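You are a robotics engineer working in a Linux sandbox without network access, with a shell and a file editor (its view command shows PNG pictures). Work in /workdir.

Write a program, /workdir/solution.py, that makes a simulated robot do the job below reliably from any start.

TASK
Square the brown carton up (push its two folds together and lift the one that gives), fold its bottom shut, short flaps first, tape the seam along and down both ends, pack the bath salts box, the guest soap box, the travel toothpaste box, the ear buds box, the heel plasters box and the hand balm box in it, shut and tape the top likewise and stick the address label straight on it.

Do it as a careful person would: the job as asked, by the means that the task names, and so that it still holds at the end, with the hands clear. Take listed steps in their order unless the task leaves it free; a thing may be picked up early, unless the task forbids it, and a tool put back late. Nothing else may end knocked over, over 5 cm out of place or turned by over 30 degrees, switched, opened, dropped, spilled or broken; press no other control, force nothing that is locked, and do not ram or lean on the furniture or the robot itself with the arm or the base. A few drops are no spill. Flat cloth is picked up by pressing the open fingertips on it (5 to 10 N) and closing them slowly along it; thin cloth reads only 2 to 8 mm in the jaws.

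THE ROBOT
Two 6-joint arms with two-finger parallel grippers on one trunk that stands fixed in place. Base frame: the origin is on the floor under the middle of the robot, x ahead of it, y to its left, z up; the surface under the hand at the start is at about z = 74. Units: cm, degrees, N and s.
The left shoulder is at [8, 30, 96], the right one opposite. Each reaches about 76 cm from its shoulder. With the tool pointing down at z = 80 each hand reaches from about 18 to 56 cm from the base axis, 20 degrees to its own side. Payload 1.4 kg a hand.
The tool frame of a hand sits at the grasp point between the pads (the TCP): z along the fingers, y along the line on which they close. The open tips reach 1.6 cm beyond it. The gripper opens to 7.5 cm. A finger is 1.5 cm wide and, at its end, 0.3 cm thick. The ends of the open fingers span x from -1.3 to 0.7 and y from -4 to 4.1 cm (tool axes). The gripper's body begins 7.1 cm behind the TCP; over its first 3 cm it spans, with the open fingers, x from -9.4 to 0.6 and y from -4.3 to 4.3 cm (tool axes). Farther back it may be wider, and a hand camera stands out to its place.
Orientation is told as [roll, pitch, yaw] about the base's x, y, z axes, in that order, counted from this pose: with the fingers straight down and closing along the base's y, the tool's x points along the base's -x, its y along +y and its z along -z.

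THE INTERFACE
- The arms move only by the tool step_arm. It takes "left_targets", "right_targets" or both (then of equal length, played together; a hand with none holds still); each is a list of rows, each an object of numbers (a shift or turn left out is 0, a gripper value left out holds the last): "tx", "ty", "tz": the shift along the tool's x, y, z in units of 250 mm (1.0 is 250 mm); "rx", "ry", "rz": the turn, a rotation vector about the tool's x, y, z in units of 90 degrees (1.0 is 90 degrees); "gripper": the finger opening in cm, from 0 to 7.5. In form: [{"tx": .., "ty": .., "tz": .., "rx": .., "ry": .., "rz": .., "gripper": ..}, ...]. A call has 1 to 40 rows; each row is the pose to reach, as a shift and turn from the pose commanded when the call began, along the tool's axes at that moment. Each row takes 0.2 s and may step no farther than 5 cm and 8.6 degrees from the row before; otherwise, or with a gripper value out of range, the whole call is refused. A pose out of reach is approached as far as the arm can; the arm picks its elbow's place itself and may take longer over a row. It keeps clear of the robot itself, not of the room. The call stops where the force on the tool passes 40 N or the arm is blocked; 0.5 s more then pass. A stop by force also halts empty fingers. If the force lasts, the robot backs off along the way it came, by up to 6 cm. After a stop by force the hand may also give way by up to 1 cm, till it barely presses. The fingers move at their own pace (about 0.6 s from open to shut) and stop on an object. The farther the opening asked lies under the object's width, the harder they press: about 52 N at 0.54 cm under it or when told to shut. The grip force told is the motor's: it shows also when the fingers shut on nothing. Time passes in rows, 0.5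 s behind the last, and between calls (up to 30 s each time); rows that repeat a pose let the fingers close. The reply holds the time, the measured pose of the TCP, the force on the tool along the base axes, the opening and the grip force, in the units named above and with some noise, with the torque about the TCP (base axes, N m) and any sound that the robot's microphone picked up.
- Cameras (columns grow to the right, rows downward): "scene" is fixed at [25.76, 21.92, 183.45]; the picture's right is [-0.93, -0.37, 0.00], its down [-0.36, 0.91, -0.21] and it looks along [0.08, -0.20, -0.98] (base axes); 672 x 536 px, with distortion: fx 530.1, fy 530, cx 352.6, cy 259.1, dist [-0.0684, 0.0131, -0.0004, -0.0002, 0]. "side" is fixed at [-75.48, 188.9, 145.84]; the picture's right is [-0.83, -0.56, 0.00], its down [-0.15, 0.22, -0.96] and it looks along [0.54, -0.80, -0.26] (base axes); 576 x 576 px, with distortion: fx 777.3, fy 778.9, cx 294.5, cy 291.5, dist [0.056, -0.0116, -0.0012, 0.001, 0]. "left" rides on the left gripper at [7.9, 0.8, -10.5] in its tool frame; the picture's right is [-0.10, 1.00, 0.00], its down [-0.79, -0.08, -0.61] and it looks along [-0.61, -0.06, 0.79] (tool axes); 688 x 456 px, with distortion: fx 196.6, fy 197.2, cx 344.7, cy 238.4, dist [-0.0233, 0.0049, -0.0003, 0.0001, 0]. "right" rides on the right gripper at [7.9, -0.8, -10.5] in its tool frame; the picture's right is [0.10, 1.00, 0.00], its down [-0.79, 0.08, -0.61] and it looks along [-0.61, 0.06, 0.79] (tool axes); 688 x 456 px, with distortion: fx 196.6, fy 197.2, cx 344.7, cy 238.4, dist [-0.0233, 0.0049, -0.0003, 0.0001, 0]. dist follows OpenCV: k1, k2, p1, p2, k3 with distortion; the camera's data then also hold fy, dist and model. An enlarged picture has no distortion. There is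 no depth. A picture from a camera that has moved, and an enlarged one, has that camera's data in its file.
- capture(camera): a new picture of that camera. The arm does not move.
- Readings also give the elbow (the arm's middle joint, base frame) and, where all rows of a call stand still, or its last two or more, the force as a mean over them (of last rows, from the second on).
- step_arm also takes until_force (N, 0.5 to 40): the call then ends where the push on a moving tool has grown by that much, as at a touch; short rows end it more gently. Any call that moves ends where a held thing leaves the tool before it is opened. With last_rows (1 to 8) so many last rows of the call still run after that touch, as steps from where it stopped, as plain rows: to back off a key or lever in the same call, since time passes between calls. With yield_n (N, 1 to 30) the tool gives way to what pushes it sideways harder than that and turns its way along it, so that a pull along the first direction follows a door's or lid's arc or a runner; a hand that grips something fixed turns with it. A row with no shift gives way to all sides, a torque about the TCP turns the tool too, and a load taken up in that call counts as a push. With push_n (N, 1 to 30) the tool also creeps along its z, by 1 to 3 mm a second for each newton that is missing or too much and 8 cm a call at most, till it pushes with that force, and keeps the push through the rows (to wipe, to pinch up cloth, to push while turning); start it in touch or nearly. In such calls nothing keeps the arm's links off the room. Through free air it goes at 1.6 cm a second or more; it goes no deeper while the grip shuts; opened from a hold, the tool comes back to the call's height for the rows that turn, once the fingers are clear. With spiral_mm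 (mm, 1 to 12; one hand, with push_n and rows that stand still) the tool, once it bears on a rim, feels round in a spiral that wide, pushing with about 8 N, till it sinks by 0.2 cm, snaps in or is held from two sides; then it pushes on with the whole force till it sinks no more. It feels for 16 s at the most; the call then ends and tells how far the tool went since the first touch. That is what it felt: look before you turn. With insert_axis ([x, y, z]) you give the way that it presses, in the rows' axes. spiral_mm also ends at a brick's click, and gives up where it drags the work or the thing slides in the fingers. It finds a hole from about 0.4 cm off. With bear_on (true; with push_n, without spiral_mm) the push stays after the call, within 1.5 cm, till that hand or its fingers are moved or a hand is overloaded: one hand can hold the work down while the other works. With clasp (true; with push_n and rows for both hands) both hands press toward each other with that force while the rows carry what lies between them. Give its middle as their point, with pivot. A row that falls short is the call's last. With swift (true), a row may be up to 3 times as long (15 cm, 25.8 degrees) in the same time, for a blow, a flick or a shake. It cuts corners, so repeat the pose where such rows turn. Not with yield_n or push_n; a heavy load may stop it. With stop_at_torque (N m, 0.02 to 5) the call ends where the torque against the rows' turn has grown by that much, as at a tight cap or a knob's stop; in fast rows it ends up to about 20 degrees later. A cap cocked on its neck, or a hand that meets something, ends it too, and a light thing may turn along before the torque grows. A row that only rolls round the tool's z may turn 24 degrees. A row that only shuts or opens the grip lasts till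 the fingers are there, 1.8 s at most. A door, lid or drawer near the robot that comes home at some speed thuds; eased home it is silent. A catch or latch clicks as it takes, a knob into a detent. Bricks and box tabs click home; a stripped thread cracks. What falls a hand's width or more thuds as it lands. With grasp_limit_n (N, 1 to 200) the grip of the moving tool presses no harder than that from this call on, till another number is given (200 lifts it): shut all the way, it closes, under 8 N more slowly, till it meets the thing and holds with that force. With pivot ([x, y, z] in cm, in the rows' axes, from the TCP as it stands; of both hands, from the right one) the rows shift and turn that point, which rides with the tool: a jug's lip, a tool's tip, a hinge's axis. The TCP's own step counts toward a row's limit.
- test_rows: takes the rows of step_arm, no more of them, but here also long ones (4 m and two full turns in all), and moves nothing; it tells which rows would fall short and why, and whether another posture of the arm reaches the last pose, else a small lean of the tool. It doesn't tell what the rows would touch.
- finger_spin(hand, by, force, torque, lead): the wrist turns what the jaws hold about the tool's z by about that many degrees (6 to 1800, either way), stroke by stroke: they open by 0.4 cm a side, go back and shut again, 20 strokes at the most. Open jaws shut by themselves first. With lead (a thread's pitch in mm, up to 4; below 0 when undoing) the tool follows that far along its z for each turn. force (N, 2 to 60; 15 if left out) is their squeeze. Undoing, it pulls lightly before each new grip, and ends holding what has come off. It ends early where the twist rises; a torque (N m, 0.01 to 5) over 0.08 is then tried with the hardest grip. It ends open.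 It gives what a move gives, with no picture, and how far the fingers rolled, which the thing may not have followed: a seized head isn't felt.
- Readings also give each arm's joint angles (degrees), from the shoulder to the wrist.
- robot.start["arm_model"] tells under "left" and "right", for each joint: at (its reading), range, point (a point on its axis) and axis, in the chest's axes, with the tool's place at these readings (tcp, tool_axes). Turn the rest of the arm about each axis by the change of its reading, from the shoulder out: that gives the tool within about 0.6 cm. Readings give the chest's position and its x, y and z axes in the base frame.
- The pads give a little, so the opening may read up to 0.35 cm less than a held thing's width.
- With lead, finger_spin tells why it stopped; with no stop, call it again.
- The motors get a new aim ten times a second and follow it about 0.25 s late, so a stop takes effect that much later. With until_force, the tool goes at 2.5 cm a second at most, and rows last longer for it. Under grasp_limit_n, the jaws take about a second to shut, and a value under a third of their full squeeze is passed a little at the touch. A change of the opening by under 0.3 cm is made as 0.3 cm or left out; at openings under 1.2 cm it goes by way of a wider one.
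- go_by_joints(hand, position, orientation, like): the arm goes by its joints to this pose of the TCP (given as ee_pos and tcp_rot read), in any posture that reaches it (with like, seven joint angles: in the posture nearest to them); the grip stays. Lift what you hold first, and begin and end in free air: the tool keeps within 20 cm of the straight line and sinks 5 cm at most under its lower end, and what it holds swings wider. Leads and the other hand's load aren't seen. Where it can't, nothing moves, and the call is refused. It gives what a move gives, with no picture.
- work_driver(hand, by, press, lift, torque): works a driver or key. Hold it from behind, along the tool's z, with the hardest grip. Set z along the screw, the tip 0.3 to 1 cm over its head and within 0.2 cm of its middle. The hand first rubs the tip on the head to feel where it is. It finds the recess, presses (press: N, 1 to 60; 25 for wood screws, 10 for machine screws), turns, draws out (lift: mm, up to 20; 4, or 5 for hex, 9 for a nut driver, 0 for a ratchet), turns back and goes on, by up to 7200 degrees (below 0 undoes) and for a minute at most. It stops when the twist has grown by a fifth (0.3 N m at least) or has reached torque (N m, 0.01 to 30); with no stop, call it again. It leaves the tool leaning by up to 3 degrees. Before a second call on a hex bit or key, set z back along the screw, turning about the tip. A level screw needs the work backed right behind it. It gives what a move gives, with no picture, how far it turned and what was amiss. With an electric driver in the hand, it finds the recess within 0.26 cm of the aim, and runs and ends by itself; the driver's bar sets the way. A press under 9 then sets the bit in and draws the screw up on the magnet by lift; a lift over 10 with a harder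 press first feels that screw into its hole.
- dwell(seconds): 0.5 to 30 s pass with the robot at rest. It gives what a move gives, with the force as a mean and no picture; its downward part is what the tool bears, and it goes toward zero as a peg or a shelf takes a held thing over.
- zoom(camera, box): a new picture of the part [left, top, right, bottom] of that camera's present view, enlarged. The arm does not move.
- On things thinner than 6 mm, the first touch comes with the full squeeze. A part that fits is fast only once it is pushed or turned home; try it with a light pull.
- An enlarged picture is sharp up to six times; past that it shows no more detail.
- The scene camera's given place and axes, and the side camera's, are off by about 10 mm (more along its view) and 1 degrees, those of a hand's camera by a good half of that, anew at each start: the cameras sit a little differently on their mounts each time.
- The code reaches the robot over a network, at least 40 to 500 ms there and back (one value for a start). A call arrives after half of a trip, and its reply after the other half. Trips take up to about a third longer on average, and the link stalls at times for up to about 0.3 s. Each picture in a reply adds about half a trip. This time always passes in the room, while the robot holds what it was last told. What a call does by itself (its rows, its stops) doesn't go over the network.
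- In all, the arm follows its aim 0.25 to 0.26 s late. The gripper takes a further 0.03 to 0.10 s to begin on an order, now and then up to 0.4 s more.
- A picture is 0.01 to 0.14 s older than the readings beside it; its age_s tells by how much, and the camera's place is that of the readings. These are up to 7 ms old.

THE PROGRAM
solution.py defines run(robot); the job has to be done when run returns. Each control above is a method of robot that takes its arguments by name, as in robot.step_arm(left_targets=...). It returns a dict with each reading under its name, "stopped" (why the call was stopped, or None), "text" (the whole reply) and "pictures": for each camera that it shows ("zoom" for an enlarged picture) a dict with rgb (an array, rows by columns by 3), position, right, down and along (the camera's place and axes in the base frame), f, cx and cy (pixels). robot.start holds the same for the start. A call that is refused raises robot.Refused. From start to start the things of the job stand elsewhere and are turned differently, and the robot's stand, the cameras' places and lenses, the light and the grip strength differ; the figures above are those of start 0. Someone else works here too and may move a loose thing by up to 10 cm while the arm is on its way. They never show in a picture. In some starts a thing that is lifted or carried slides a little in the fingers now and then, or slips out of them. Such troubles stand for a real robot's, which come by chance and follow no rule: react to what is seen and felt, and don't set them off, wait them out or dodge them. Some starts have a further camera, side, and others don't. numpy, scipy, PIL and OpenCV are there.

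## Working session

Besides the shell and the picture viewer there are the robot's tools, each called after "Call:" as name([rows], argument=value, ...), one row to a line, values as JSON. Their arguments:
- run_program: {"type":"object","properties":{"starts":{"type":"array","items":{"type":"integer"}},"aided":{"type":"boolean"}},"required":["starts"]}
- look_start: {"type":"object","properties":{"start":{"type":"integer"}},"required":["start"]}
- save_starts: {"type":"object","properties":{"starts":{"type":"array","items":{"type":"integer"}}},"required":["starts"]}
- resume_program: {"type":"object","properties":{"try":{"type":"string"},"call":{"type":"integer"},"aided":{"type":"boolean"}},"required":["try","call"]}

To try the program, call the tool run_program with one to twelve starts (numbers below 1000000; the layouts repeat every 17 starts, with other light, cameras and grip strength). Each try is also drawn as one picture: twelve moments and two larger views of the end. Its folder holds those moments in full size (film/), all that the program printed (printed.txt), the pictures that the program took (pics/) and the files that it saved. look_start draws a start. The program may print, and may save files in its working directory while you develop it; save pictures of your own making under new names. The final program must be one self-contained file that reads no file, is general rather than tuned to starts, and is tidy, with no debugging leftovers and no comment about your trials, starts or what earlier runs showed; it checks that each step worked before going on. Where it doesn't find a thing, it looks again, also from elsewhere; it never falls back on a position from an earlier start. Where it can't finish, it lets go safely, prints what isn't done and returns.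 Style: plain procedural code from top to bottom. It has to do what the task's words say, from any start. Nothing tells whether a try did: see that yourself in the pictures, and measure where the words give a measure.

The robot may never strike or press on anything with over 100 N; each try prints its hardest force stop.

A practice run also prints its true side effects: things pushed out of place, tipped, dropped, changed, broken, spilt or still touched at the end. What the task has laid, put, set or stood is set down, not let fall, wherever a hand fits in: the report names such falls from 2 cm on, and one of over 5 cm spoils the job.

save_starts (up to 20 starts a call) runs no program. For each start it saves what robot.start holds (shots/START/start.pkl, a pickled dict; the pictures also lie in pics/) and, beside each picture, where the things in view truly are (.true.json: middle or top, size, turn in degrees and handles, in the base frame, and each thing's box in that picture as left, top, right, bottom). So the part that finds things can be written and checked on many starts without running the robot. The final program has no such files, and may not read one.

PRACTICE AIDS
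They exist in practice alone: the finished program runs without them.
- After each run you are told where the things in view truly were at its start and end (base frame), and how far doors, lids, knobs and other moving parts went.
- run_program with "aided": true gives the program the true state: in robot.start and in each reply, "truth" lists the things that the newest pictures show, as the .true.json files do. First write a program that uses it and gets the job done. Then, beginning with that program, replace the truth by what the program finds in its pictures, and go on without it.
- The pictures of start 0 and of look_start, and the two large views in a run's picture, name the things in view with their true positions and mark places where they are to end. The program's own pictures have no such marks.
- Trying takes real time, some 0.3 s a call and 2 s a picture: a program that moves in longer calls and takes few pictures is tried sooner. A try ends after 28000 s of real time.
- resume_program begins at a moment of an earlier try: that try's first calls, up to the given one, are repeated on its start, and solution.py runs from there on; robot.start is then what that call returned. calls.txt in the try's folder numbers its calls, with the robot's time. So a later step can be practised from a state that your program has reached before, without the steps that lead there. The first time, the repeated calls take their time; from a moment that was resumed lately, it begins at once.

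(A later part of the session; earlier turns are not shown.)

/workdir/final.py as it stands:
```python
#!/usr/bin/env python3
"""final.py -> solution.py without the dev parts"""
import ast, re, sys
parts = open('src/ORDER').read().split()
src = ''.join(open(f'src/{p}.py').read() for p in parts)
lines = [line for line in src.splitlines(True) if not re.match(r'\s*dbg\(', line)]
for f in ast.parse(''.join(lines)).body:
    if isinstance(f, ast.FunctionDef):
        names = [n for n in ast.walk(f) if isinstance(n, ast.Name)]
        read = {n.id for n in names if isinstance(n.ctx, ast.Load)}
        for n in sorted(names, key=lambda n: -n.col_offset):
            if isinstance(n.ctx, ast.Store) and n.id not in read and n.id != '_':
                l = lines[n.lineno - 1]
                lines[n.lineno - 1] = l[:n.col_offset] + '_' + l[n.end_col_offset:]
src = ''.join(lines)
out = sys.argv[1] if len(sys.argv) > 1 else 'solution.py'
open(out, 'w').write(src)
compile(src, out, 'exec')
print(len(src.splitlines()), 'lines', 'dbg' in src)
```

```bash
cd /workdir && for p in 105:582 131:638 106:110 127:969; do s=${p%:*}; c=${p#*:}; echo "== $s"; grep -nE "^ *($((c-1))|$c|$((c+1)))[ :.]" runs/124_start$s/calls.txt | cut -c1-260; grep -B3 -A3 "was stopped" runs/124_start$s/log.txt | cut -c1-330; done
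```

```text
== 105
581:581 1417.6 s step_arm
582:582 1420.4 s step_arm
583:583 1422.0 s dwell
578 seen from left 80.4 [ 0.4 -0.1 -0.3] 0.7
580 gap 5.1 5.2 [ 0.1  0.  -0. ]
  [call 582 step_arm: stopped in row 6 (left hand): the held thing left the tool; the comman F [0.8, -2.1, 0.9] [1.1, -0.9, -0.1]]
582 TROUBLE Trouble('a move was stopped') @ pack_box:2701 > shift_box:2614 > set_box_down:2603 > go:680 > move:321 > play:347  th=87.4 fb=90 lb=90 lt=10 rt=-2 [49.8, -11.3, 79.2] -64.0 90
Trouble: a move was stopped
591 TRACK true [ 43.1 -14.9  79.2] hd -64 up [-0.  0.  1.] th 87 rb=90 rt=-2 | prior (-0.1,0.1,-0.0) hd -0.1 sh 0  | seen (-0.1,0.1,-0.0) hd -0.1 sh -0  0.92
598 SEEN bath  -0.1,0.1,-0 moved 0.1
598 shift bath salts box left [4.4 1.5] (hd -23 lean 30 q [ 0. -1. -8.]) (hd -40 lean 30 q [1. 4. 1.]) [40.  7. 76.]
== 131
637:637 1493.2 s step_arm
638:638 1494.5 s step_arm
639:639 1496.1 s dwell
634 seen from left 78.4 [-0.   0.2 -0.2] 0.5
636 gap 5.1 5.2 [ 0.1 -0.1  0.2]
  [call 638 step_arm: stopped in row 1 (left hand): the held thing left the tool; the comman F [-2.5, 1.0, 0.1] [-0.1, 0.0, -0.3]]
638 TROUBLE Trouble('a move was stopped') @ pack_box:2701 > shift_box:2614 > set_box_down:2603 > go:680 > move:321 > play:347  th=87.4 rb=90 rt=-2 [49.8, -11.3, 79.2] -64.0 90
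Trouble: a move was stopped
646 TRACK true [ 43.  -14.9  79.2] hd -64 up [0. 0. 1.] th 87 rb=90 rt=-2 | prior (0.0,0.0,-0.0) hd 0.1 sh 0  | seen (0.0,0.0,-0.0) hd 0.1 sh -0  0.95
653 SEEN bath  0.1,0.0,0 moved 0.1
653 shift bath salts box left [4.4 1.5] (hd 70 lean 30 q [ 30. -29. -80.]) (hd -40 lean 30 q [5. 5. 8.]) [40.  7. 76.]
== 106
109:109 291.6 s step_arm
110:110 295.2 s step_arm
111:111 296.9 s dwell
106 seen from left 84.4 [ 0.1 -0.1 -0.1] 0.1
108 gap 3.3 3.4 [0.  0.2 0.2]
  [call 110 step_arm: stopped in row 10 (left hand): the held thing left the tool; the comma F [0.1, 0.3, 0.4] [0.7, -0.5, -0.8]]
110 TROUBLE Trouble('a move was stopped') @ clear_table:2855 > move_aside:2754 > shift_box:2614 > set_box_down:2603 > go:680 > move:321 > play:347  th=2.0  [41.7, 0.3, 74.2] -63.0 0
Trouble: a move was stopped
119 TRACK true [45.1 -6.4 74.6] hd -63 up [-0. -1.  0.] th 2  | prior (0.1,-0.1,-0.0) hd -0.0 sh 0  | seen (-0.0,-0.2,0.1) hd -0.2 sh 1  0.89
126 SEEN ear b 0.0,-0.3,0 moved 0.1
127 aside ear buds box 12 6
== 127
968:968 2416.8 s step_arm
969:969 2419.1 s step_arm
970:970 2420.8 s dwell
960 SEEN gun -0.0,-0.0,-1 moved 0.5
965 SEEN gun 0.1,-0.1,1 moved 0.1
  [call 969 step_arm: stopped in row 6 (right hand): the held thing left the tool; the comma F [-0.2, -0.1, -0.2] [-0.4, 0.4, 0.5]]
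969 TROUBLE Trouble('a move was stopped') @ return_gun:2224 > lay_gun:2188 > go:680 > move:321 > play:347  th=88.1 lt=90 [52.5, -1.0, 79.2] -28.0 90
Trouble: a move was stopped
978 TRACK true [49.2 -7.9 79.2] hd -28 up [-0. -0.  1.] th 88 bb=90 bt=90 lt=90 rt=90 | prior (0.1,-0.1,-0.0) hd 0.2 sh 0  | seen (0.1,-0.2,-0.0) hd 0.2 sh 0  0.73
982 first_good 1 45.0
984 SEEN gun -0.1,0.0,-1 moved 0.0
```

```bash
cd /workdir && cat src/job.py src/plan.py
```

```text
# ---------------------------------------------------------------- the job

def keep_watch():
    """Look anew at whatever no longer seems to lie where it was."""
    view = shoot("scene")[0]
    for name in ("gun", *SLOTS):
        if name in S.pose and name not in S.packed:
            quality, in_sight = likeness([without_others(view, name)], name)[:, 0]
            if in_sight > 0.3 and quality < 0.38:
                relocate(name)


def clear_table():
    for _ in range(2):
        keep_watch()
        for name in sorted(SLOTS, key=lambda name: -abs(S.pose[name][0][1] + 7)):
            if in_the_way(name):
                move_aside(name)


def facing_up():
    """1 if the carton's top is up, -1 if its bottom is, 0 if it lies on a wall."""
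    return round(S.pose["carton"][1][2, 2])


def stand_upside_down():
    if facing_up() == 0:
        raise_carton("bottom", UPSIDE_DOWN_SPOTS)
        stand_by("left")
        track()
    require(facing_up() == -1, "the carton does not stand on its top")


def set_square():
    carry_by_short_flaps("bottom", spot_pose(UPSIDE_DOWN_SPOTS[0], "bottom"))
    stand_by(*HANDS)
    track()
    require(abs(S.shear - 90) < 9, "the carton is not square")


def fold_long_flaps(end):
    if not shut_enough(end):
        slide_carton(end, seam_spot(end))
        break_long_flaps(end)
    look_at_flaps(LONG_FACES, end)
    require(shut_enough(end), "the long flaps stand too far open")


def turn_over():
    if facing_up() == -1:
        lay_on_side(LYING_SPOTS)
        stand_by("right")
        track()
    if facing_up() == 0:
        raise_carton("top", UPRIGHT_SPOTS)
        stand_by("left")
        track()
    require(facing_up() == 1, "the carton does not stand upright")
    slide_carton("top", spot_pose(PACKING_SPOT, "top"))
    look_at_flaps(SHORT_FACES, "top")


def shut_short_top_flaps():
    for name in SLOTS:
        forget(name)
    fold_short_flaps("top")


def put_label_on():
    if "feeder" not in S.blocks:
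        take_label()
    if "left" in S.held:
        stick_label()
    check_label()


STEPS = [("find the things", survey), ("lay the tape gun ready", turn_gun), ("make room", clear_table), ("square the carton up", square_up),
         ("stand the carton on its top", stand_upside_down), ("set the carton square", set_square),
         ("fold the short bottom flaps", fold_short_flaps, "bottom"), ("fold the long bottom flaps", fold_long_flaps, "bottom"),
         ("tape the bottom", tape_seam, "bottom"), ("turn the carton over", turn_over),
         *((f"pack the {name}", pack_box, name) for name in SLOTS),
         ("fold the short top flaps", shut_short_top_flaps), ("fold the long top flaps", fold_long_flaps, "top"),
         ("tape the top", tape_seam, "top"), ("stick the label on", put_label_on), ("put the tape gun back", return_gun)]


def release(hand):
    """After a mishap: note what has slipped out of a hand, let go of a pinched flap and draw the hand back."""
    if S.held.get(hand, "label") != "label" and gap(hand) < 1.2:
        empty_hand(hand)
        fingers(**{hand: 3.0}, grasp_limit_n=200)
    elif hand not in S.held and S.now[hand + "_grip_force"] > 5 and gap(hand) > 0.1:
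        fingers(**{hand: min(gap(hand) + 2.5, 7.5)}, grasp_limit_n=200)
    if clearance(moved(riding(hand), where(hand)), room()) < 2.5:
        draw_back(hand)


def put_back(hand):
    """Set what a hand holds down where it was taken from, and stand by."""
    name = S.held.get(hand)
    if name == "gun":
        lay_gun(S.former[name])
    elif name in SLOTS:
        set_box_down(hand, S.taken_at, S.former[name])
    stand_by(hand)


def take_stock():
    if S.seen:
        track()
        for name in ("gun", *SLOTS):
            if name not in S.pose and name not in S.packed:
                search(name)
        keep_watch()


def worked(step, *details):
    try:
        step(*details)
        return True
    except Exception as trouble:
        dbg(trouble_text(trouble))
        print(f"Trouble: {trouble}")
        return False


def recover():
    for step, *details in [(rest, 1.0)] + [(step, hand) for step in (release, put_back) for hand in HANDS[::-1]] + [(take_stock,)]:
        worked(step, *details)


def attempt(step, *details):
    """Do a step; after a mishap, get the hands free, look at things anew and try again."""
    for _ in range(5):
        if worked(step, *details):
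            return True
        recover()
    return False


def run(robot):
    begin(robot)
    begin_seeing()
    for k, (_, step, *details) in enumerate(STEPS):
        if not attempt(step, *details):
            print("Not done: " + "; ".join(what for what, *_ in STEPS[k:]))
            if S.home and step is not return_gun:
                attempt(return_gun)
            return
    print("The parcel is packed, taped and labelled.")


# ---------------------------------------------------------------- planning

PARK = {hand: (vec(15, 58 * SIDE[hand], 100), aim(70 * SIDE[hand], 30)) for hand in HANDS}
WATCH = np.array([40.0, 10, 112, 70, 47, -87])
JOINT_SWEEP = np.array([1.0, 1.0, 0.8, 0.45, 0.35, 0.25])


def orientations():
    """Tool axes spread evenly over all that do not point upward."""
    rings = [(heading, lean) for lean in range(0, 85, 12)
             for heading in np.linspace(0, 360, 1 + int(30 * cos_sin(lean)[1]), endpoint=False)]
    return np.array([aim(heading, lean, heading + np.arange(0, 360, 15.0)) for heading, lean in rings]).reshape(-1, 3, 3)


ORIENTATIONS = orientations()


def room(*without):
    """The blocks of everything that stands about, but for the things named."""
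    return [TABLE_TOP, STAND, MAST] + [one for name, blocks in S.blocks.items() if name not in without for one in blocks]


def riding(hand, opening=None):
    """The balls of a hand and of what it carries, in its own frame."""
    return np.vstack([hand_balls(gap(hand) if opening is None else opening), S.carried.get(hand, np.zeros((0, 4)))])


def arm_now(hand):
    return body_balls(hand, where(hand), riding(hand))


def margin(hand, pose, local, blocks, neighbour=None):
    """How much room poses leave: to the joints' ends (a cm for six degrees), to blocks and to other balls."""
    result = np.array(slack(hand, pose) / 6)
    fine = result > 0
    if fine.any():
        balls = body_balls(hand, [np.broadcast_to(pose[0], fine.shape + (3,))[fine],
                                  np.broadcast_to(pose[1], fine.shape + (3, 3))[fine]], local)
        free = clearance(balls, blocks)
        if neighbour is not None:
            free = np.minimum(free, apart(balls, neighbour) - 1.0)
        result[fine] = np.minimum(result[fine], free)
    return np.where(fine, result, result - 5)


def smoothest(hand, stages):
    """From options (poses and their margins) for each stage of a move, the series that has room and turns least."""
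    cost, last, trail = None, None, []
    for poses, margins in stages:
        own = np.maximum(2.0 - margins, 0) ** 2 + 20 * np.maximum(0.3 - margins, 0)
        kept = np.argsort(own)[:1500]
        q = joints_at(hand, pick(poses, kept))[:, 3:] / 30
        before = None
        if last is None:
            cost = own[kept]
        else:
            way = (q * q).sum(1)[:, None] + (last * last).sum(1) - 2 * q @ last.T
            total = cost + way + way ** 2
            before = total.argmin(1)
            cost = total.min(1) + own[kept]
        trail.append((kept, before))
        last = q
    k, chosen = cost.argmin(), []
    for kept, before in reversed(trail):
        chosen.insert(0, kept[k])
        k = None if before is None else before[k]
    return [pick(poses, k) for (poses, _), k in zip(stages, chosen)], min(m[k] for (_, m), k in zip(stages, chosen))


def route(a, b, clear):
    """Joint angles that lead from a to b through free air: two trees of ways grow till they meet."""
    def span(p, q):
        return abs((q - p) * JOINT_SWEEP).sum(-1)

    def steps(p, q, size=2.5):
        return np.linspace(p, q, 2 + int(span(p, q) / size))[1:]

    def grow(tree, q):
        way = tree[np.argmin(span(np.array([way[-1] for way in tree]), q))]
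        line = steps(way[-1], q)
        free = np.argmin(np.r_[clear(line), False])
        if free:
            tree.append(way + [line[-1 if free == len(line) else free * 2 // 3]])
        return free == len(line)

    def shortened(way):
        points, corners = [q for pair in zip(way, way[1:]) for q in steps(*pair, 12.0)], way[:1]
        while points:
            k = next((k for k in range(len(points) - 1, 0, -1) if clear(steps(corners[-1], points[k])).all()), 0)
            corners, points = corners + [points[k]], points[k + 1:]
        return corners

    rng, trees = np.random.default_rng(0), [[[a]], [[b]]]
    for k in range(500):
        own, opposite = trees[k % 2], trees[1 - k % 2]
        if grow(own, opposite[-1][-1]):
            return shortened(shortened(trees[1][-1] + trees[0][-1][-2::-1])[::-1])[1:]
        samples = own[rng.integers(len(own))][-1] + rng.normal(0, rng.choice((4, 10, 22)), (12, 6)) / np.sqrt(JOINT_SWEEP)
        samples = np.clip(samples, JOINT_LOW + 4, JOINT_HIGH - 4)
        for q in samples[clear(samples)][:2]:
            grow(own, q)
    return []


def go(hand, pose, without=()):
    """Go to a pose by the joints, keeping clear of the room and of the other arm."""
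    require(slack(hand, pose) > -2, "a place is out of reach")
    blocks, local = room(*without), riding(hand)
    neighbour = arm_now(other(hand))
    ends = np.array([joints_at(hand, aimed(hand)), joints_at(hand, pose)])

    def distance(q):
        balls = body_balls(hand, pose_at(hand, q), local)
        return np.minimum(clearance(balls, blocks), apart(balls, neighbour) - 1.0)

    def clear(q):
        near_ends = at_ends + 0.15 * abs((q[:, None] - ends) * JOINT_SWEEP).sum(-1)
        return (distance(q) >= np.minimum(wanted, near_ends.min(1))) & (slack(hand, pose_at(hand, q)) > least_slack)

    at_ends, least_slack = distance(ends) - 0.3, min(-3, slack(hand, pose_at(hand, ends[0])) - 1)
    for wanted in (2.0, 1.3, 0.7, 0.1):
        corners = [ends[0]] + route(*ends, clear)
        if corners[1:]:
            break
    require(corners[1:], "the arm finds no free way")
    path = [pose_at(hand, q) for a, b in zip(corners, corners[1:]) for q in np.linspace(a, b, 2 + int(abs(b - a).max() / 4))[1:]]
    move(**{hand: path[:-1] + [pose]}, step=4.0, swing=7.5)
    if hand in S.unsure:
        reset_aim(hand)


def park(*hands):
    for hand in hands:
        go(hand, PARK[hand])


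def posture(hand, q):
    """A hand's pose at joint angles that are told for the left arm."""
    return forward(hand, q * np.where(np.isin(range(6), (0, 4, 5)), SIDE[hand], 1))


def stand_by(*hands):
    """Wait beside the work, with the hand's camera on it."""
    for hand in hands:
        go(hand, posture(hand, WATCH))


def lift(by, *hands, step=2.0):
    move(**{hand: [shifted(aimed(hand)[:2], by)] for hand in hands}, step=step)


def backed_off(pose, by=4.5):
    return pose[0] - by * pose[1][..., 2], pose[1]


def way_out(hand, pose, local, blocks, way, far_enough):
    """Poses that take a hand out of a tight place, each where it has most room."""
    rng, path = np.random.default_rng(0), [pose[:2]]
    shifts, spins = np.cross(rng.normal(0, 0.45, (300, 3)), way), rng.normal(0, 0.055, (300, 3))
    while not far_enough(path[-1]) and len(path) < 30:
        options = path[-1][0] + 1.2 * way + shifts, from_rotvec(spins) @ path[-1][1]
        margins = margin(hand, options, local, blocks, arm_now(other(hand)))
        path.append(pick(options, np.argmax(np.minimum(margins, 2.5) - 0.1 * norm(shifts) - norm(spins))))
    return path


def draw_back(hand):
    """Take a hand away from whatever it may touch."""
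    start, local, blocks = where(hand), riding(hand), room()

    def free(pose):
        return norm(pose[0] - start[0]) > 3 and clearance(moved(local, pose), blocks) > 2.5

    paths = [way_out(hand, start, local, blocks, unit(up * Z - start[1][:, 2]), free)[:14] for up in (0.1, 1.0, 10.0)]
    best = max(paths, key=lambda path: sum(min(margin(hand, pose, local, blocks), 2.0) - 2.2 for pose in path))
    move(**{hand: list(itertools.takewhile(lambda pose: slack(hand, pose) > -3, best))}, step=1.2)


def first_good(options, judge, enough=1.5):
    """The first option whose margin is enough, or else the one with the best."""
    judged = []
    for option in options:
        judged.append((judge(option), option))
        if judged[-1][0] >= enough:
            break
    dbg('first_good', len(judged), max(one[0] for one in judged))
    return max(judged, key=lambda one: one[0])[1]
```

```bash
cd /workdir && rm -rf tmp/src_c22 && cp -r src tmp/src_c22 && python3 final.py && python3 tools/unused.py solution.py; wc solution.py; grep -nE "dbg|truth|pickle|open\(" solution.py | head; cp solution.py tmp/final_a.py; head -30 solution.py
```

```text
2943 lines False
unused []
twice []
imports unused []
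long lines 0 140
  2943  17047 132265 solution.py
1891:def pry_open(roll, tilt, strength):
1927:            pry_open(*style)
import functools
import itertools
import math
import re
from types import SimpleNamespace

import cv2
import numpy as np
from scipy import ndimage
from scipy.spatial.transform import Rotation

# ---------------------------------------------------------------- geometry and the arms' kinematics
# A pose is a pair of place and axes. Most functions take one value or a whole array of them.

HANDS = ("left", "right")
SIDE = {"left": 1.0, "right": -1.0}
TABLE = 74.0
X, Y, Z = np.eye(3)
TOOL_DOWN = np.diag([-1.0, 1.0, -1.0])
WRIST_TO_TCP = np.array([4.4, 0.0, 16.635])
JOINT_LOW = np.array([-140.0, -88.0, 22.0, -88.0, -88.0, -118.0])
JOINT_HIGH = np.array([140.0, 118.0, 175.0, 88.0, 88.0, 118.0])
JOINT_STIFFNESS = np.array([80.0, 80.0, 80.0, 11.0, 11.0, 11.0])
JOINT_LAG = np.array([0.24, 0.55, 0.55, 0.5, 0.45, 0.4])


def vec(*parts):
    return np.stack(np.broadcast_arrays(*parts), -1).astype(float)
```

Call:
run_program(starts=[204,205,206,207,208,209,210,211,212,213,214,215])

```text
start 204: the program ran to its end; ended at 2335 s after 961 calls; force stops 0; side effects: none; picture: runs/129_start204/film.png
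truly, at the start (base frame, cm): brown carton middle [39.8, 4.5, 74.2], turned -59.0 degrees; bath salts box middle [43.3, 26.3, 76.0], turned -60.0 degrees; brown carton inside top [36.0, 2.2, 81.8], turned -59.0 degrees; guest soap box middle [31.6, 27.5, 75.5], turned -6.0 degrees; travel toothpaste box middle [60.0, 16.1, 75.4], turned -26.0 degrees; ear buds box middle [63.2, 4.4, 75.9], turned 141.0 degrees; heel plasters box middle [38.9, 44.4, 75.2], turned 6.0 degrees; hand balm box middle [27.3, -25.2, 76.0], turned 65.0 degrees; address label middle [63.1, 33.4, 81.5], turned -91.0 degrees; brown carton left bottom flap middle [30.7, 3.1, 74.8], turned to 0.0 degrees (shut 90.0, open 0.0); brown carton front bottom flap middle [32.2, -0.1, 74.2], turned to 0.0 degrees (shut 90.0, open 0.0); brown carton back bottom flap middle [40.0, -12.9, 75.1], turned to 0.0 degrees (shut 90.0, open 0.0); brown carton left wall middle [38.0, 7.5, 74.8], turned to 2.0 degrees (shut 90.0, open 0.0); brown carton back wall middle [47.6, -8.3, 75.1], turned to 178.0 degrees (shut 90.0, open 0.0); brown carton left top flap middle [45.3, 11.9, 74.8], turned to 0.0 degrees (shut 90.0, open 0.0); brown carton front top flap middle [47.4, 9.1, 74.2], turned to 0.0 degrees (shut 90.0, open 0.0)
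truly, at the end (base frame, cm): brown carton middle [52.3, -1.2, 79.2], turned -27.0 degrees; bath salts box middle [49.2, -4.6, 76.6], turned 152.0 degrees; brown carton inside top [48.8, -8.0, 74.8], turned -27.0 degrees; guest soap box middle [53.4, -13.2, 76.2], turned -28.0 degrees; travel toothpaste box middle [43.1, -8.9, 76.1], turned 151.0 degrees; ear buds box middle [49.7, -6.1, 80.4], turned -120.0 degrees; heel plasters box middle [56.9, -8.1, 75.9], turned -26.0 degrees; hand balm box middle [46.4, -11.9, 79.6], turned -26.0 degrees; address label middle [50.4, -4.7, 84.5], turned -117.0 degrees; red tape gun middle [48.7, -28.9, 76.9], turned -11.0 degrees; brown carton back wall middle [45.7, -15.1, 79.2], turned to 91.9 degrees (shut 90.0, open 0.0); brown carton back top flap middle [47.4, -11.7, 84.3], turned to 90.1 degrees (shut 90.0, open 0.0); brown carton right top flap middle [55.5, -11.6, 83.9], turned to 90.0 degrees (shut 90.0, open 0.0); brown carton left top flap middle [42.5, -4.7, 83.9], turned to 90.0 degrees (shut 90.0, open 0.0); brown carton back bottom flap middle [47.4, -11.7, 74.2], turned to 90.0 degrees (shut 90.0, open 0.0); label feeder middle [65.7, 33.4, 77.7], turned -91.0 degrees
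truly, parts that move: brown carton left bottom flap turns from 90 (shut) to 0 (open) degrees: 0 at the start, -0.4 to 146.5 on the way, 89.7 at the end; brown carton front bottom flap turns from 90 (shut) to 0 (open) degrees: 0 at the start, -1.5 to 90.3 on the way, 90 at the end; brown carton back bottom flap turns from 90 (shut) to 0 (open) degrees: 0 at the start, -11.5 to 90.3 on the way, 90 at the end; brown carton left wall turns from 90 (shut) to 0 (open) degrees: 2 at the start, 2 to 132.5 on the way, 88.1 at the end; brown carton back wall turns from 90 (shut) to 0 (open) degrees: 178 at the start, 47.5 to 178 on the way, 91.9 at the end; brown carton left top flap turns from 90 (shut) to 0 (open) degrees: 0 at the start, 0 to 131.1 on the way, 90 at the end; brown carton front top flap turns from 90 (shut) to 0 (open) degrees: 0 at the start, -1.5 to 90.3 on the way, 90.3 at the end; brown carton back top flap turns from 90 (shut) to 0 (open) degrees: 0 at the start, -4.1 to 90.3 on the way, 90.1 at the end
The parcel is packed, taped and labelled.

start 205: the program ran to its end; ended at 1526 s after 888 calls; force stops 0; side effects: none; picture: runs/129_start205/film.png
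truly, at the start (base frame, cm): brown carton middle [48.7, 7.1, 74.2], turned -86.0 degrees; bath salts box middle [40.3, 48.9, 76.0], turned -84.0 degrees; brown carton inside top [44.2, 6.7, 81.8], turned -86.0 degrees; guest soap box middle [49.9, 40.6, 75.5], turned 144.0 degrees; travel toothpaste box middle [69.3, 14.7, 75.4], turned -65.0 degrees; ear buds box middle [69.6, -2.4, 75.9], turned -159.0 degrees; heel plasters box middle [45.1, 27.2, 75.2], turned 50.0 degrees; hand balm box middle [56.5, -26.3, 76.0], turned 57.0 degrees; address label middle [61.7, 40.8, 81.5], turned -101.0 degrees; brown carton back bottom flap middle [40.9, -8.5, 75.1], turned to 0.0 degrees (shut 90.0, open 0.0); brown carton front bottom flap middle [39.8, 6.4, 74.2], turned to 0.0 degrees (shut 90.0, open 0.0); brown carton right bottom flap middle [41.5, -12.0, 74.4], turned to -0.0 degrees (shut 90.0, open 0.0); brown carton left bottom flap middle [40.0, 10.0, 74.8], turned to 0.0 degrees (shut 90.0, open 0.0); brown carton back wall middle [49.7, -7.9, 75.1], turned to 178.0 degrees (shut 90.0, open 0.0); brown carton left wall middle [48.4, 10.6, 74.8], turned to 2.0 degrees (shut 90.0, open 0.0); brown carton back top flap middle [58.6, -7.3, 75.1], turned to 0.0 degrees (shut 90.0, open 0.0)
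truly, at the end (base frame, cm): brown carton middle [46.8, 29.0, 87.8], turned 5.0 degrees; bath salts box middle [40.3, 48.9, 76.0], turned -84.0 degrees; brown carton inside top [47.1, 25.9, 79.5], turned 5.0 degrees; guest soap box middle [49.9, 40.6, 75.5], turned 144.0 degrees; travel toothpaste box middle [69.3, 14.7, 75.4], turned -65.0 degrees; ear buds box middle [43.3, -51.6, 75.9], turned 156.0 degrees; heel plasters box middle [40.0, 32.2, 75.2], turned 3.0 degrees; hand balm box middle [63.8, -35.8, 76.0], turned -4.0 degrees; address label middle [61.7, 40.8, 81.5], turned -101.0 degrees; red tape gun middle [51.7, -39.7, 76.9], turned -7.0 degrees
truly, parts that move: brown carton back bottom flap turns from 90 (shut) to 0 (open) degrees: 0 at the start, -11.2 to 90.4 on the way, 51.7 at the end; brown carton front bottom flap turns from 90 (shut) to 0 (open) degrees: 0 at the start, -1.5 to 90.4 on the way, 51 at the end; brown carton right bottom flap turns from 90 (shut) to 0 (open) degrees: -0 at the start, -0 to 151.5 on the way, 89.7 at the end; brown carton left bottom flap turns from 90 (shut) to 0 (open) degrees: 0 at the start, 0 to 152.4 on the way, 91 at the end; brown carton back wall turns from 90 (shut) to 0 (open) degrees: 178 at the start, 46.2 to 178 on the way, 92.6 at the end; brown carton left wall turns from 90 (shut) to 0 (open) degrees: 2 at the start, 2 to 133.8 on the way, 87.4 at the end; brown carton back top flap turns from 90 (shut) to 0 (open) degrees: 0 at the start, 0 to 1 on the way, 1 at the end; brown carton left top flap turns from 90 (shut) to 0 (open) degrees: 0 at the start, 0 to 1.9 on the way, 1 at the end
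Trouble: the tape does not take hold
Trouble: the carton is not to be made out
Trouble: a place is out of reach
Trouble: a place is out of reach
Trouble: a place is out of reach
Trouble: a place is out of reach
Not done: tape the bottom; turn the carton over; pack the heel plasters box; pack the travel toothpaste box; pack the guest soap box; pack the bath salts box; pack the hand balm box; pack the ear buds box; fold the short top flaps; fold the long top flaps; tape the top; stick the label on; put the tape gun back
Trouble: the gun is not back

start 206: the program ran to its end; ended at 2343 s after 1039 calls; force stops 0; side effects: none; picture: runs/129_start206/film.png
truly, at the start (base frame, cm): brown carton middle [49.2, -9.2, 74.2], turned -91.0 degrees; bath salts box middle [39.9, 29.5, 76.0], turned -13.0 degrees; brown carton inside top [44.8, -9.1, 81.8], turned -91.0 degrees; guest soap box middle [36.9, 13.5, 75.5], turned 115.0 degrees; travel toothpaste box middle [67.2, 0.0, 75.4], turned -96.0 degrees; ear buds box middle [66.8, -37.4, 75.9], turned 73.0 degrees; heel plasters box middle [55.6, 15.0, 75.2], turned -94.0 degrees; hand balm box middle [42.9, -38.8, 76.0], turned 71.0 degrees; address label middle [64.7, 18.4, 81.5], turned -80.0 degrees; brown carton back bottom flap middle [40.1, -24.0, 75.1], turned to 0.0 degrees (shut 90.0, open 0.0); brown carton front bottom flap middle [40.3, -9.1, 74.2], turned to 0.0 degrees (shut 90.0, open 0.0); brown carton right bottom flap middle [40.5, -27.6, 74.4], turned to -0.0 degrees (shut 90.0, open 0.0); brown carton left bottom flap middle [40.8, -5.6, 74.8], turned to 0.0 degrees (shut 90.0, open 0.0); brown carton back wall middle [49.0, -24.2, 75.1], turned to 178.0 degrees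 (shut 90.0, open 0.0); brown carton left wall middle [49.3, -5.7, 74.8], turned to 2.0 degrees (shut 90.0, open 0.0); brown carton back top flap middle [57.9, -24.3, 75.1], turned to 0.0 degrees (shut 90.0, open 0.0)
truly, at the end (base frame, cm): brown carton middle [50.8, -0.7, 79.2], turned -27.0 degrees; bath salts box middle [47.8, -4.2, 76.6], turned 155.0 degrees; brown carton inside top [47.2, -7.5, 74.8], turned -27.0 degrees; guest soap box middle [51.9, -12.6, 76.2], turned 152.0 degrees; travel toothpaste box middle [41.7, -8.3, 76.1], turned -27.0 degrees; ear buds box middle [48.2, -5.9, 80.4], turned -121.0 degrees; heel plasters box middle [55.5, -7.3, 75.9], turned 154.0 degrees; hand balm box middle [45.0, -11.7, 79.6], turned 153.0 degrees; address label middle [49.3, -4.0, 84.5], turned -117.0 degrees; brown carton back wall middle [44.2, -14.6, 79.2], turned to 92.0 degrees (shut 90.0, open 0.0); brown carton back top flap middle [45.9, -11.2, 84.3], turned to 90.3 degrees (shut 90.0, open 0.0); brown carton right top flap middle [54.0, -11.1, 83.9], turned to 90.0 degrees (shut 90.0, open 0.0); red tape gun middle [49.7, -56.1, 76.9], turned -19.0 degrees; brown carton left top flap middle [41.0, -4.1, 83.9], turned to 90.0 degrees (shut 90.0, open 0.0); brown carton back bottom flap middle [45.9, -11.2, 74.2], turned to 90.0 degrees (shut 90.0, open 0.0); brown carton right wall middle [57.4, -12.8, 79.2], turned to 88.0 degrees (shut 90.0, open 0.0)
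truly, parts that move: brown carton back bottom flap turns from 90 (shut) to 0 (open) degrees: 0 at the start, -12.4 to 90.3 on the way, 90 at the end; brown carton front bottom flap turns from 90 (shut) to 0 (open) degrees: 0 at the start, -1.2 to 90.3 on the way, 90 at the end; brown carton right bottom flap turns from 90 (shut) to 0 (open) degrees: -0 at the start, -0 to 148.3 on the way, 89.7 at the end; brown carton left bottom flap turns from 90 (shut) to 0 (open) degrees: 0 at the start, -0.6 to 146.7 on the way, 89.7 at the end; brown carton back wall turns from 90 (shut) to 0 (open) degrees: 178 at the start, 49.7 to 178 on the way, 92 at the end; brown carton left wall turns from 90 (shut) to 0 (open) degrees: 2 at the start, 2 to 130.3 on the way, 88 at the end; brown carton back top flap turns from 90 (shut) to 0 (open) degrees: 0 at the start, -3.6 to 90.3 on the way, 90.3 at the end; brown carton left top flap turns from 90 (shut) to 0 (open) degrees: 0 at the start, 0 to 141.8 on the way, 90 at the end
Trouble: the hand balm box has moved
The parcel is packed, taped and labelled.

start 207: the program ran to its end; ended at 2297 s after 926 calls; force stops 0; side effects: none; picture: runs/129_start207/film.png
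truly, at the start (base frame, cm): brown carton middle [43.6, 1.1, 74.2], turned -86.0 degrees; bath salts box middle [46.0, 23.7, 76.0], turned 5.0 degrees; brown carton inside top [39.2, 0.8, 81.8], turned -86.0 degrees; guest soap box middle [47.3, 33.7, 75.5], turned 4.0 degrees; travel toothpaste box middle [63.1, 9.1, 75.4], turned -94.0 degrees; ear buds box middle [66.1, -11.2, 75.9], turned 135.0 degrees; heel plasters box middle [33.7, 30.7, 75.2], turned 24.0 degrees; hand balm box middle [33.7, -32.5, 76.0], turned 17.0 degrees; address label middle [58.7, 35.6, 81.5], turned -112.0 degrees; brown carton back bottom flap middle [35.7, -14.4, 75.1], turned to 0.0 degrees (shut 90.0, open 0.0); brown carton front bottom flap middle [34.8, 0.6, 74.2], turned to 0.0 degrees (shut 90.0, open 0.0); brown carton left bottom flap middle [34.9, 4.1, 74.8], turned to 0.0 degrees (shut 90.0, open 0.0); brown carton back wall middle [44.6, -13.8, 75.1], turned to 178.0 degrees (shut 90.0, open 0.0); brown carton left wall middle [43.4, 4.6, 74.8], turned to 2.0 degrees (shut 90.0, open 0.0); brown carton back top flap middle [53.5, -13.3, 75.1], turned to 0.0 degrees (shut 90.0, open 0.0); brown carton left top flap middle [51.9, 5.2, 74.8], turned to 0.0 degrees (shut 90.0, open 0.0)
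truly, at the end (base frame, cm): brown carton middle [52.4, -1.6, 79.2], turned -28.0 degrees; bath salts box middle [49.2, -5.0, 76.6], turned 152.0 degrees; brown carton inside top [48.8, -8.4, 74.8], turned -28.0 degrees; guest soap box middle [53.4, -13.7, 76.2], turned -29.0 degrees; travel toothpaste box middle [43.3, -9.2, 76.1], turned 153.0 degrees; ear buds box middle [49.7, -6.6, 80.4], turned -119.0 degrees; heel plasters box middle [56.9, -8.2, 75.9], turned -30.0 degrees; hand balm box middle [46.5, -12.3, 79.6], turned 153.0 degrees; address label middle [50.5, -5.2, 84.5], turned -117.0 degrees; brown carton back wall middle [45.7, -15.4, 79.2], turned to 91.9 degrees (shut 90.0, open 0.0); brown carton back top flap middle [47.5, -12.0, 84.3], turned to 90.2 degrees (shut 90.0, open 0.0); red tape gun middle [56.0, -36.1, 76.9], turned 6.0 degrees; label feeder middle [61.1, 34.6, 77.7], turned -112.0 degrees; brown carton right top flap middle [55.5, -12.0, 83.9], turned to 90.0 degrees (shut 90.0, open 0.0); brown carton left top flap middle [42.6, -5.0, 83.9], turned to 90.0 degrees (shut 90.0, open 0.0); brown carton back bottom flap middle [47.5, -12.0, 74.2], turned to 90.0 degrees (shut 90.0, open 0.0)
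truly, parts that move: brown carton back bottom flap turns from 90 (shut) to 0 (open) degrees: 0 at the start, -11.6 to 90.4 on the way, 90 at the end; brown carton front bottom flap turns from 90 (shut) to 0 (open) degrees: 0 at the start, -0.9 to 90.3 on the way, 90 at the end; brown carton left bottom flap turns from 90 (shut) to 0 (open) degrees: 0 at the start, -0.3 to 142.3 on the way, 89.7 at the end; brown carton back wall turns from 90 (shut) to 0 (open) degrees: 178 at the start, 45.5 to 178 on the way, 91.9 at the end; brown carton left wall turns from 90 (shut) to 0 (open) degrees: 2 at the start, 2 to 134.5 on the way, 88.1 at the end; brown carton back top flap turns from 90 (shut) to 0 (open) degrees: 0 at the start, -2.8 to 90.3 on the way, 90.2 at the end; brown carton left top flap turns from 90 (shut) to 0 (open) degrees: 0 at the start, 0 to 131.1 on the way, 90 at the end; brown carton front top flap turns from 90 (shut) to 0 (open) degrees: 0 at the start, -1.7 to 90.3 on the way, 90.3 at the end
The parcel is packed, taped and labelled.

start 208: the program ran to its end; ended at 2410 s after 988 calls; force stops 0; side effects: parcel plasters broken; picture: runs/129_start208/film.png
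truly, at the start (base frame, cm): brown carton middle [41.7, 0.3, 74.2], turned -63.0 degrees; bath salts box middle [36.9, 39.8, 76.0], turned -112.0 degrees; brown carton inside top [37.7, -1.7, 81.8], turned -63.0 degrees; guest soap box middle [38.3, 29.3, 75.5], turned 3.0 degrees; travel toothpaste box middle [63.6, 15.8, 75.4], turned 111.0 degrees; ear buds box middle [60.9, -27.8, 75.9], turned -164.0 degrees; heel plasters box middle [52.5, 19.9, 75.2], turned 0.0 degrees; hand balm box middle [34.5, -29.7, 76.0], turned -136.0 degrees; address label middle [60.7, 33.7, 81.5], turned -106.0 degrees; brown carton left wall middle [40.1, 3.5, 74.8], turned to 2.0 degrees (shut 90.0, open 0.0); brown carton left bottom flap middle [32.5, -0.3, 74.8], turned to 0.0 degrees (shut 90.0, open 0.0); brown carton left top flap middle [47.7, 7.3, 74.8], turned to 0.0 degrees (shut 90.0, open 0.0); brown carton front bottom flap middle [33.7, -3.7, 74.2], turned to 0.0 degrees (shut 90.0, open 0.0); brown carton front top flap middle [49.6, 4.3, 74.2], turned to 0.0 degrees (shut 90.0, open 0.0); brown carton back bottom flap middle [40.5, -17.1, 75.1], turned to 0.0 degrees (shut 90.0, open 0.0); brown carton back wall middle [48.4, -13.1, 75.1], turned to 178.0 degrees (shut 90.0, open 0.0)
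truly, at the end (base frame, cm): brown carton middle [52.0, -1.1, 79.2], turned -28.0 degrees; bath salts box middle [48.9, -4.6, 76.6], turned -32.0 degrees; brown carton inside top [48.4, -7.9, 74.8], turned -28.0 degrees; guest soap box middle [53.0, -12.9, 76.2], turned -27.0 degrees; travel toothpaste box middle [43.1, -8.8, 76.1], turned -27.0 degrees; ear buds box middle [49.3, -6.1, 80.4], turned -118.0 degrees; heel plasters box middle [56.9, -7.6, 75.9], turned -27.0 degrees; hand balm box middle [46.0, -11.8, 79.6], turned 154.0 degrees; address label middle [49.8, -4.8, 84.5], turned -118.0 degrees; red tape gun middle [50.0, -44.3, 76.9], turned 0.0 degrees; brown carton back wall middle [45.3, -14.9, 79.2], turned to 91.9 degrees (shut 90.0, open 0.0); brown carton back top flap middle [47.0, -11.6, 84.3], turned to 90.1 degrees (shut 90.0, open 0.0); brown carton right top flap middle [55.1, -11.6, 83.9], turned to 90.1 degrees (shut 90.0, open 0.0); label feeder middle [63.2, 33.0, 77.7], turned -106.0 degrees; brown carton left top flap middle [42.2, -4.5, 83.9], turned to 90.0 degrees (shut 90.0, open 0.0); brown carton back bottom flap middle [47.0, -11.6, 74.2], turned to 90.0 degrees (shut 90.0, open 0.0)
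truly, parts that move: brown carton left wall turns from 90 (shut) to 0 (open) degrees: 2 at the start, 2 to 135 on the way, 88.1 at the end; brown carton left bottom flap turns from 90 (shut) to 0 (open) degrees: 0 at the start, 0 to 144.6 on the way, 89.7 at the end; brown carton left top flap turns from 90 (shut) to 0 (open) degrees: 0 at the start, 0 to 131.1 on the way, 90 at the end; brown carton front bottom flap turns from 90 (shut) to 0 (open) degrees: 0 at the start, -1.4 to 90.3 on the way, 90 at the end; brown carton front top flap turns from 90 (shut) to 0 (open) degrees: 0 at the start, -1.9 to 90.3 on the way, 90.3 at the end; brown carton back bottom flap turns from 90 (shut) to 0 (open) degrees: 0 at the start, -11.8 to 90.3 on the way, 90 at the end; brown carton back wall turns from 90 (shut) to 0 (open) degrees: 178 at the start, 45 to 178 on the way, 91.9 at the end; brown carton back top flap turns from 90 (shut) to 0 (open) degrees: 0 at the start, -3.7 to 90.3 on the way, 90.1 at the end
The parcel is packed, taped and labelled.

start 209: the program ran to its end; ended at 2602 s after 1037 calls; force stops 0; side effects: parcel buds broken; picture: runs/129_start209/film.png
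truly, at the start (base frame, cm): bath salts box middle [52.3, 31.6, 76.0], turned -140.0 degrees; brown carton inside top [45.8, 3.5, 81.8], turned -90.0 degrees; guest soap box middle [43.6, 20.6, 75.5], turned 149.0 degrees; travel toothpaste box middle [70.2, 3.2, 75.4], turned -93.0 degrees; ear buds box middle [60.4, -30.4, 75.9], turned 28.0 degrees; heel plasters box middle [54.5, 46.1, 75.2], turned -149.0 degrees; hand balm box middle [46.7, -31.2, 76.0], turned -75.0 degrees; address label middle [69.8, 25.5, 81.5], turned -74.0 degrees; brown carton left bottom flap middle [41.8, 7.0, 74.8], turned to 0.0 degrees (shut 90.0, open 0.0); brown carton front bottom flap middle [41.4, 3.5, 74.2], turned to 0.0 degrees (shut 90.0, open 0.0); brown carton left wall middle [50.3, 7.0, 74.8], turned to 2.0 degrees (shut 90.0, open 0.0); brown carton back bottom flap middle [41.3, -11.5, 75.1], turned to 0.0 degrees (shut 90.0, open 0.0); brown carton right bottom flap middle [41.7, -15.0, 74.4], turned to -0.0 degrees (shut 90.0, open 0.0); brown carton left top flap middle [58.8, 7.0, 74.8], turned to 0.0 degrees (shut 90.0, open 0.0); brown carton front top flap middle [59.1, 3.5, 74.2], turned to 0.0 degrees (shut 90.0, open 0.0); brown carton back wall middle [50.2, -11.5, 75.1], turned to 178.0 degrees (shut 90.0, open 0.0)
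truly, at the end (base frame, cm): brown carton middle [51.9, -1.8, 79.2], turned -28.0 degrees; bath salts box middle [49.0, -5.3, 76.6], turned -28.0 degrees; brown carton inside top [48.3, -8.6, 74.8], turned -28.0 degrees; guest soap box middle [53.3, -13.9, 76.2], turned 154.0 degrees; travel toothpaste box middle [43.0, -9.4, 76.2], turned 150.0 degrees; ear buds box middle [48.8, -6.5, 80.5], turned 60.0 degrees; heel plasters box middle [56.6, -8.5, 75.9], turned 152.0 degrees; hand balm box middle [46.3, -12.6, 79.3], turned -26.0 degrees; address label middle [50.1, -5.3, 84.5], turned -118.0 degrees; red tape gun middle [50.7, -45.1, 76.9], turned 5.0 degrees; brown carton back wall middle [45.2, -15.6, 79.2], turned to 92.4 degrees (shut 90.0, open 0.0); brown carton back top flap middle [47.0, -12.3, 84.3], turned to 90.3 degrees (shut 90.0, open 0.0); brown carton right top flap middle [55.0, -12.3, 83.9], turned to 90.0 degrees (shut 90.0, open 0.0); brown carton left top flap middle [42.1, -5.1, 83.9], turned to 90.0 degrees (shut 90.0, open 0.0); brown carton back bottom flap middle [47.0, -12.3, 74.2], turned to 90.0 degrees (shut 90.0, open 0.0); brown carton front top flap middle [50.1, -5.2, 84.3], turned to 90.3 degrees (shut 90.0, open 0.0)
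truly, parts that move: brown carton left bottom flap turns from 90 (shut) to 0 (open) degrees: 0 at the start, 0 to 153.4 on the way, 89.7 at the end; brown carton front bottom flap turns from 90 (shut) to 0 (open) degrees: 0 at the start, -0.7 to 90.4 on the way, 90 at the end; brown carton left wall turns from 90 (shut) to 0 (open) degrees: 2 at the start, 2 to 134.5 on the way, 87.6 at the end; brown carton back bottom flap turns from 90 (shut) to 0 (open) degrees: 0 at the start, -11.8 to 90.4 on the way, 90 at the end; brown carton right bottom flap turns from 90 (shut) to 0 (open) degrees: -0 at the start, -0 to 149.2 on the way, 89.7 at the end; brown carton left top flap turns from 90 (shut) to 0 (open) degrees: 0 at the start, 0 to 143.6 on the way, 90 at the end; brown carton front top flap turns from 90 (shut) to 0 (open) degrees: 0 at the start, -1.6 to 90.3 on the way, 90.3 at the end; brown carton back wall turns from 90 (shut) to 0 (open) degrees: 178 at the start, 45.5 to 178 on the way, 92.4 at the end
The parcel is packed, taped and labelled.

start 210: the program ran to its end; ended at 3081 s after 1129 calls; force stops 0; side effects: none; picture: runs/129_start210/film.png
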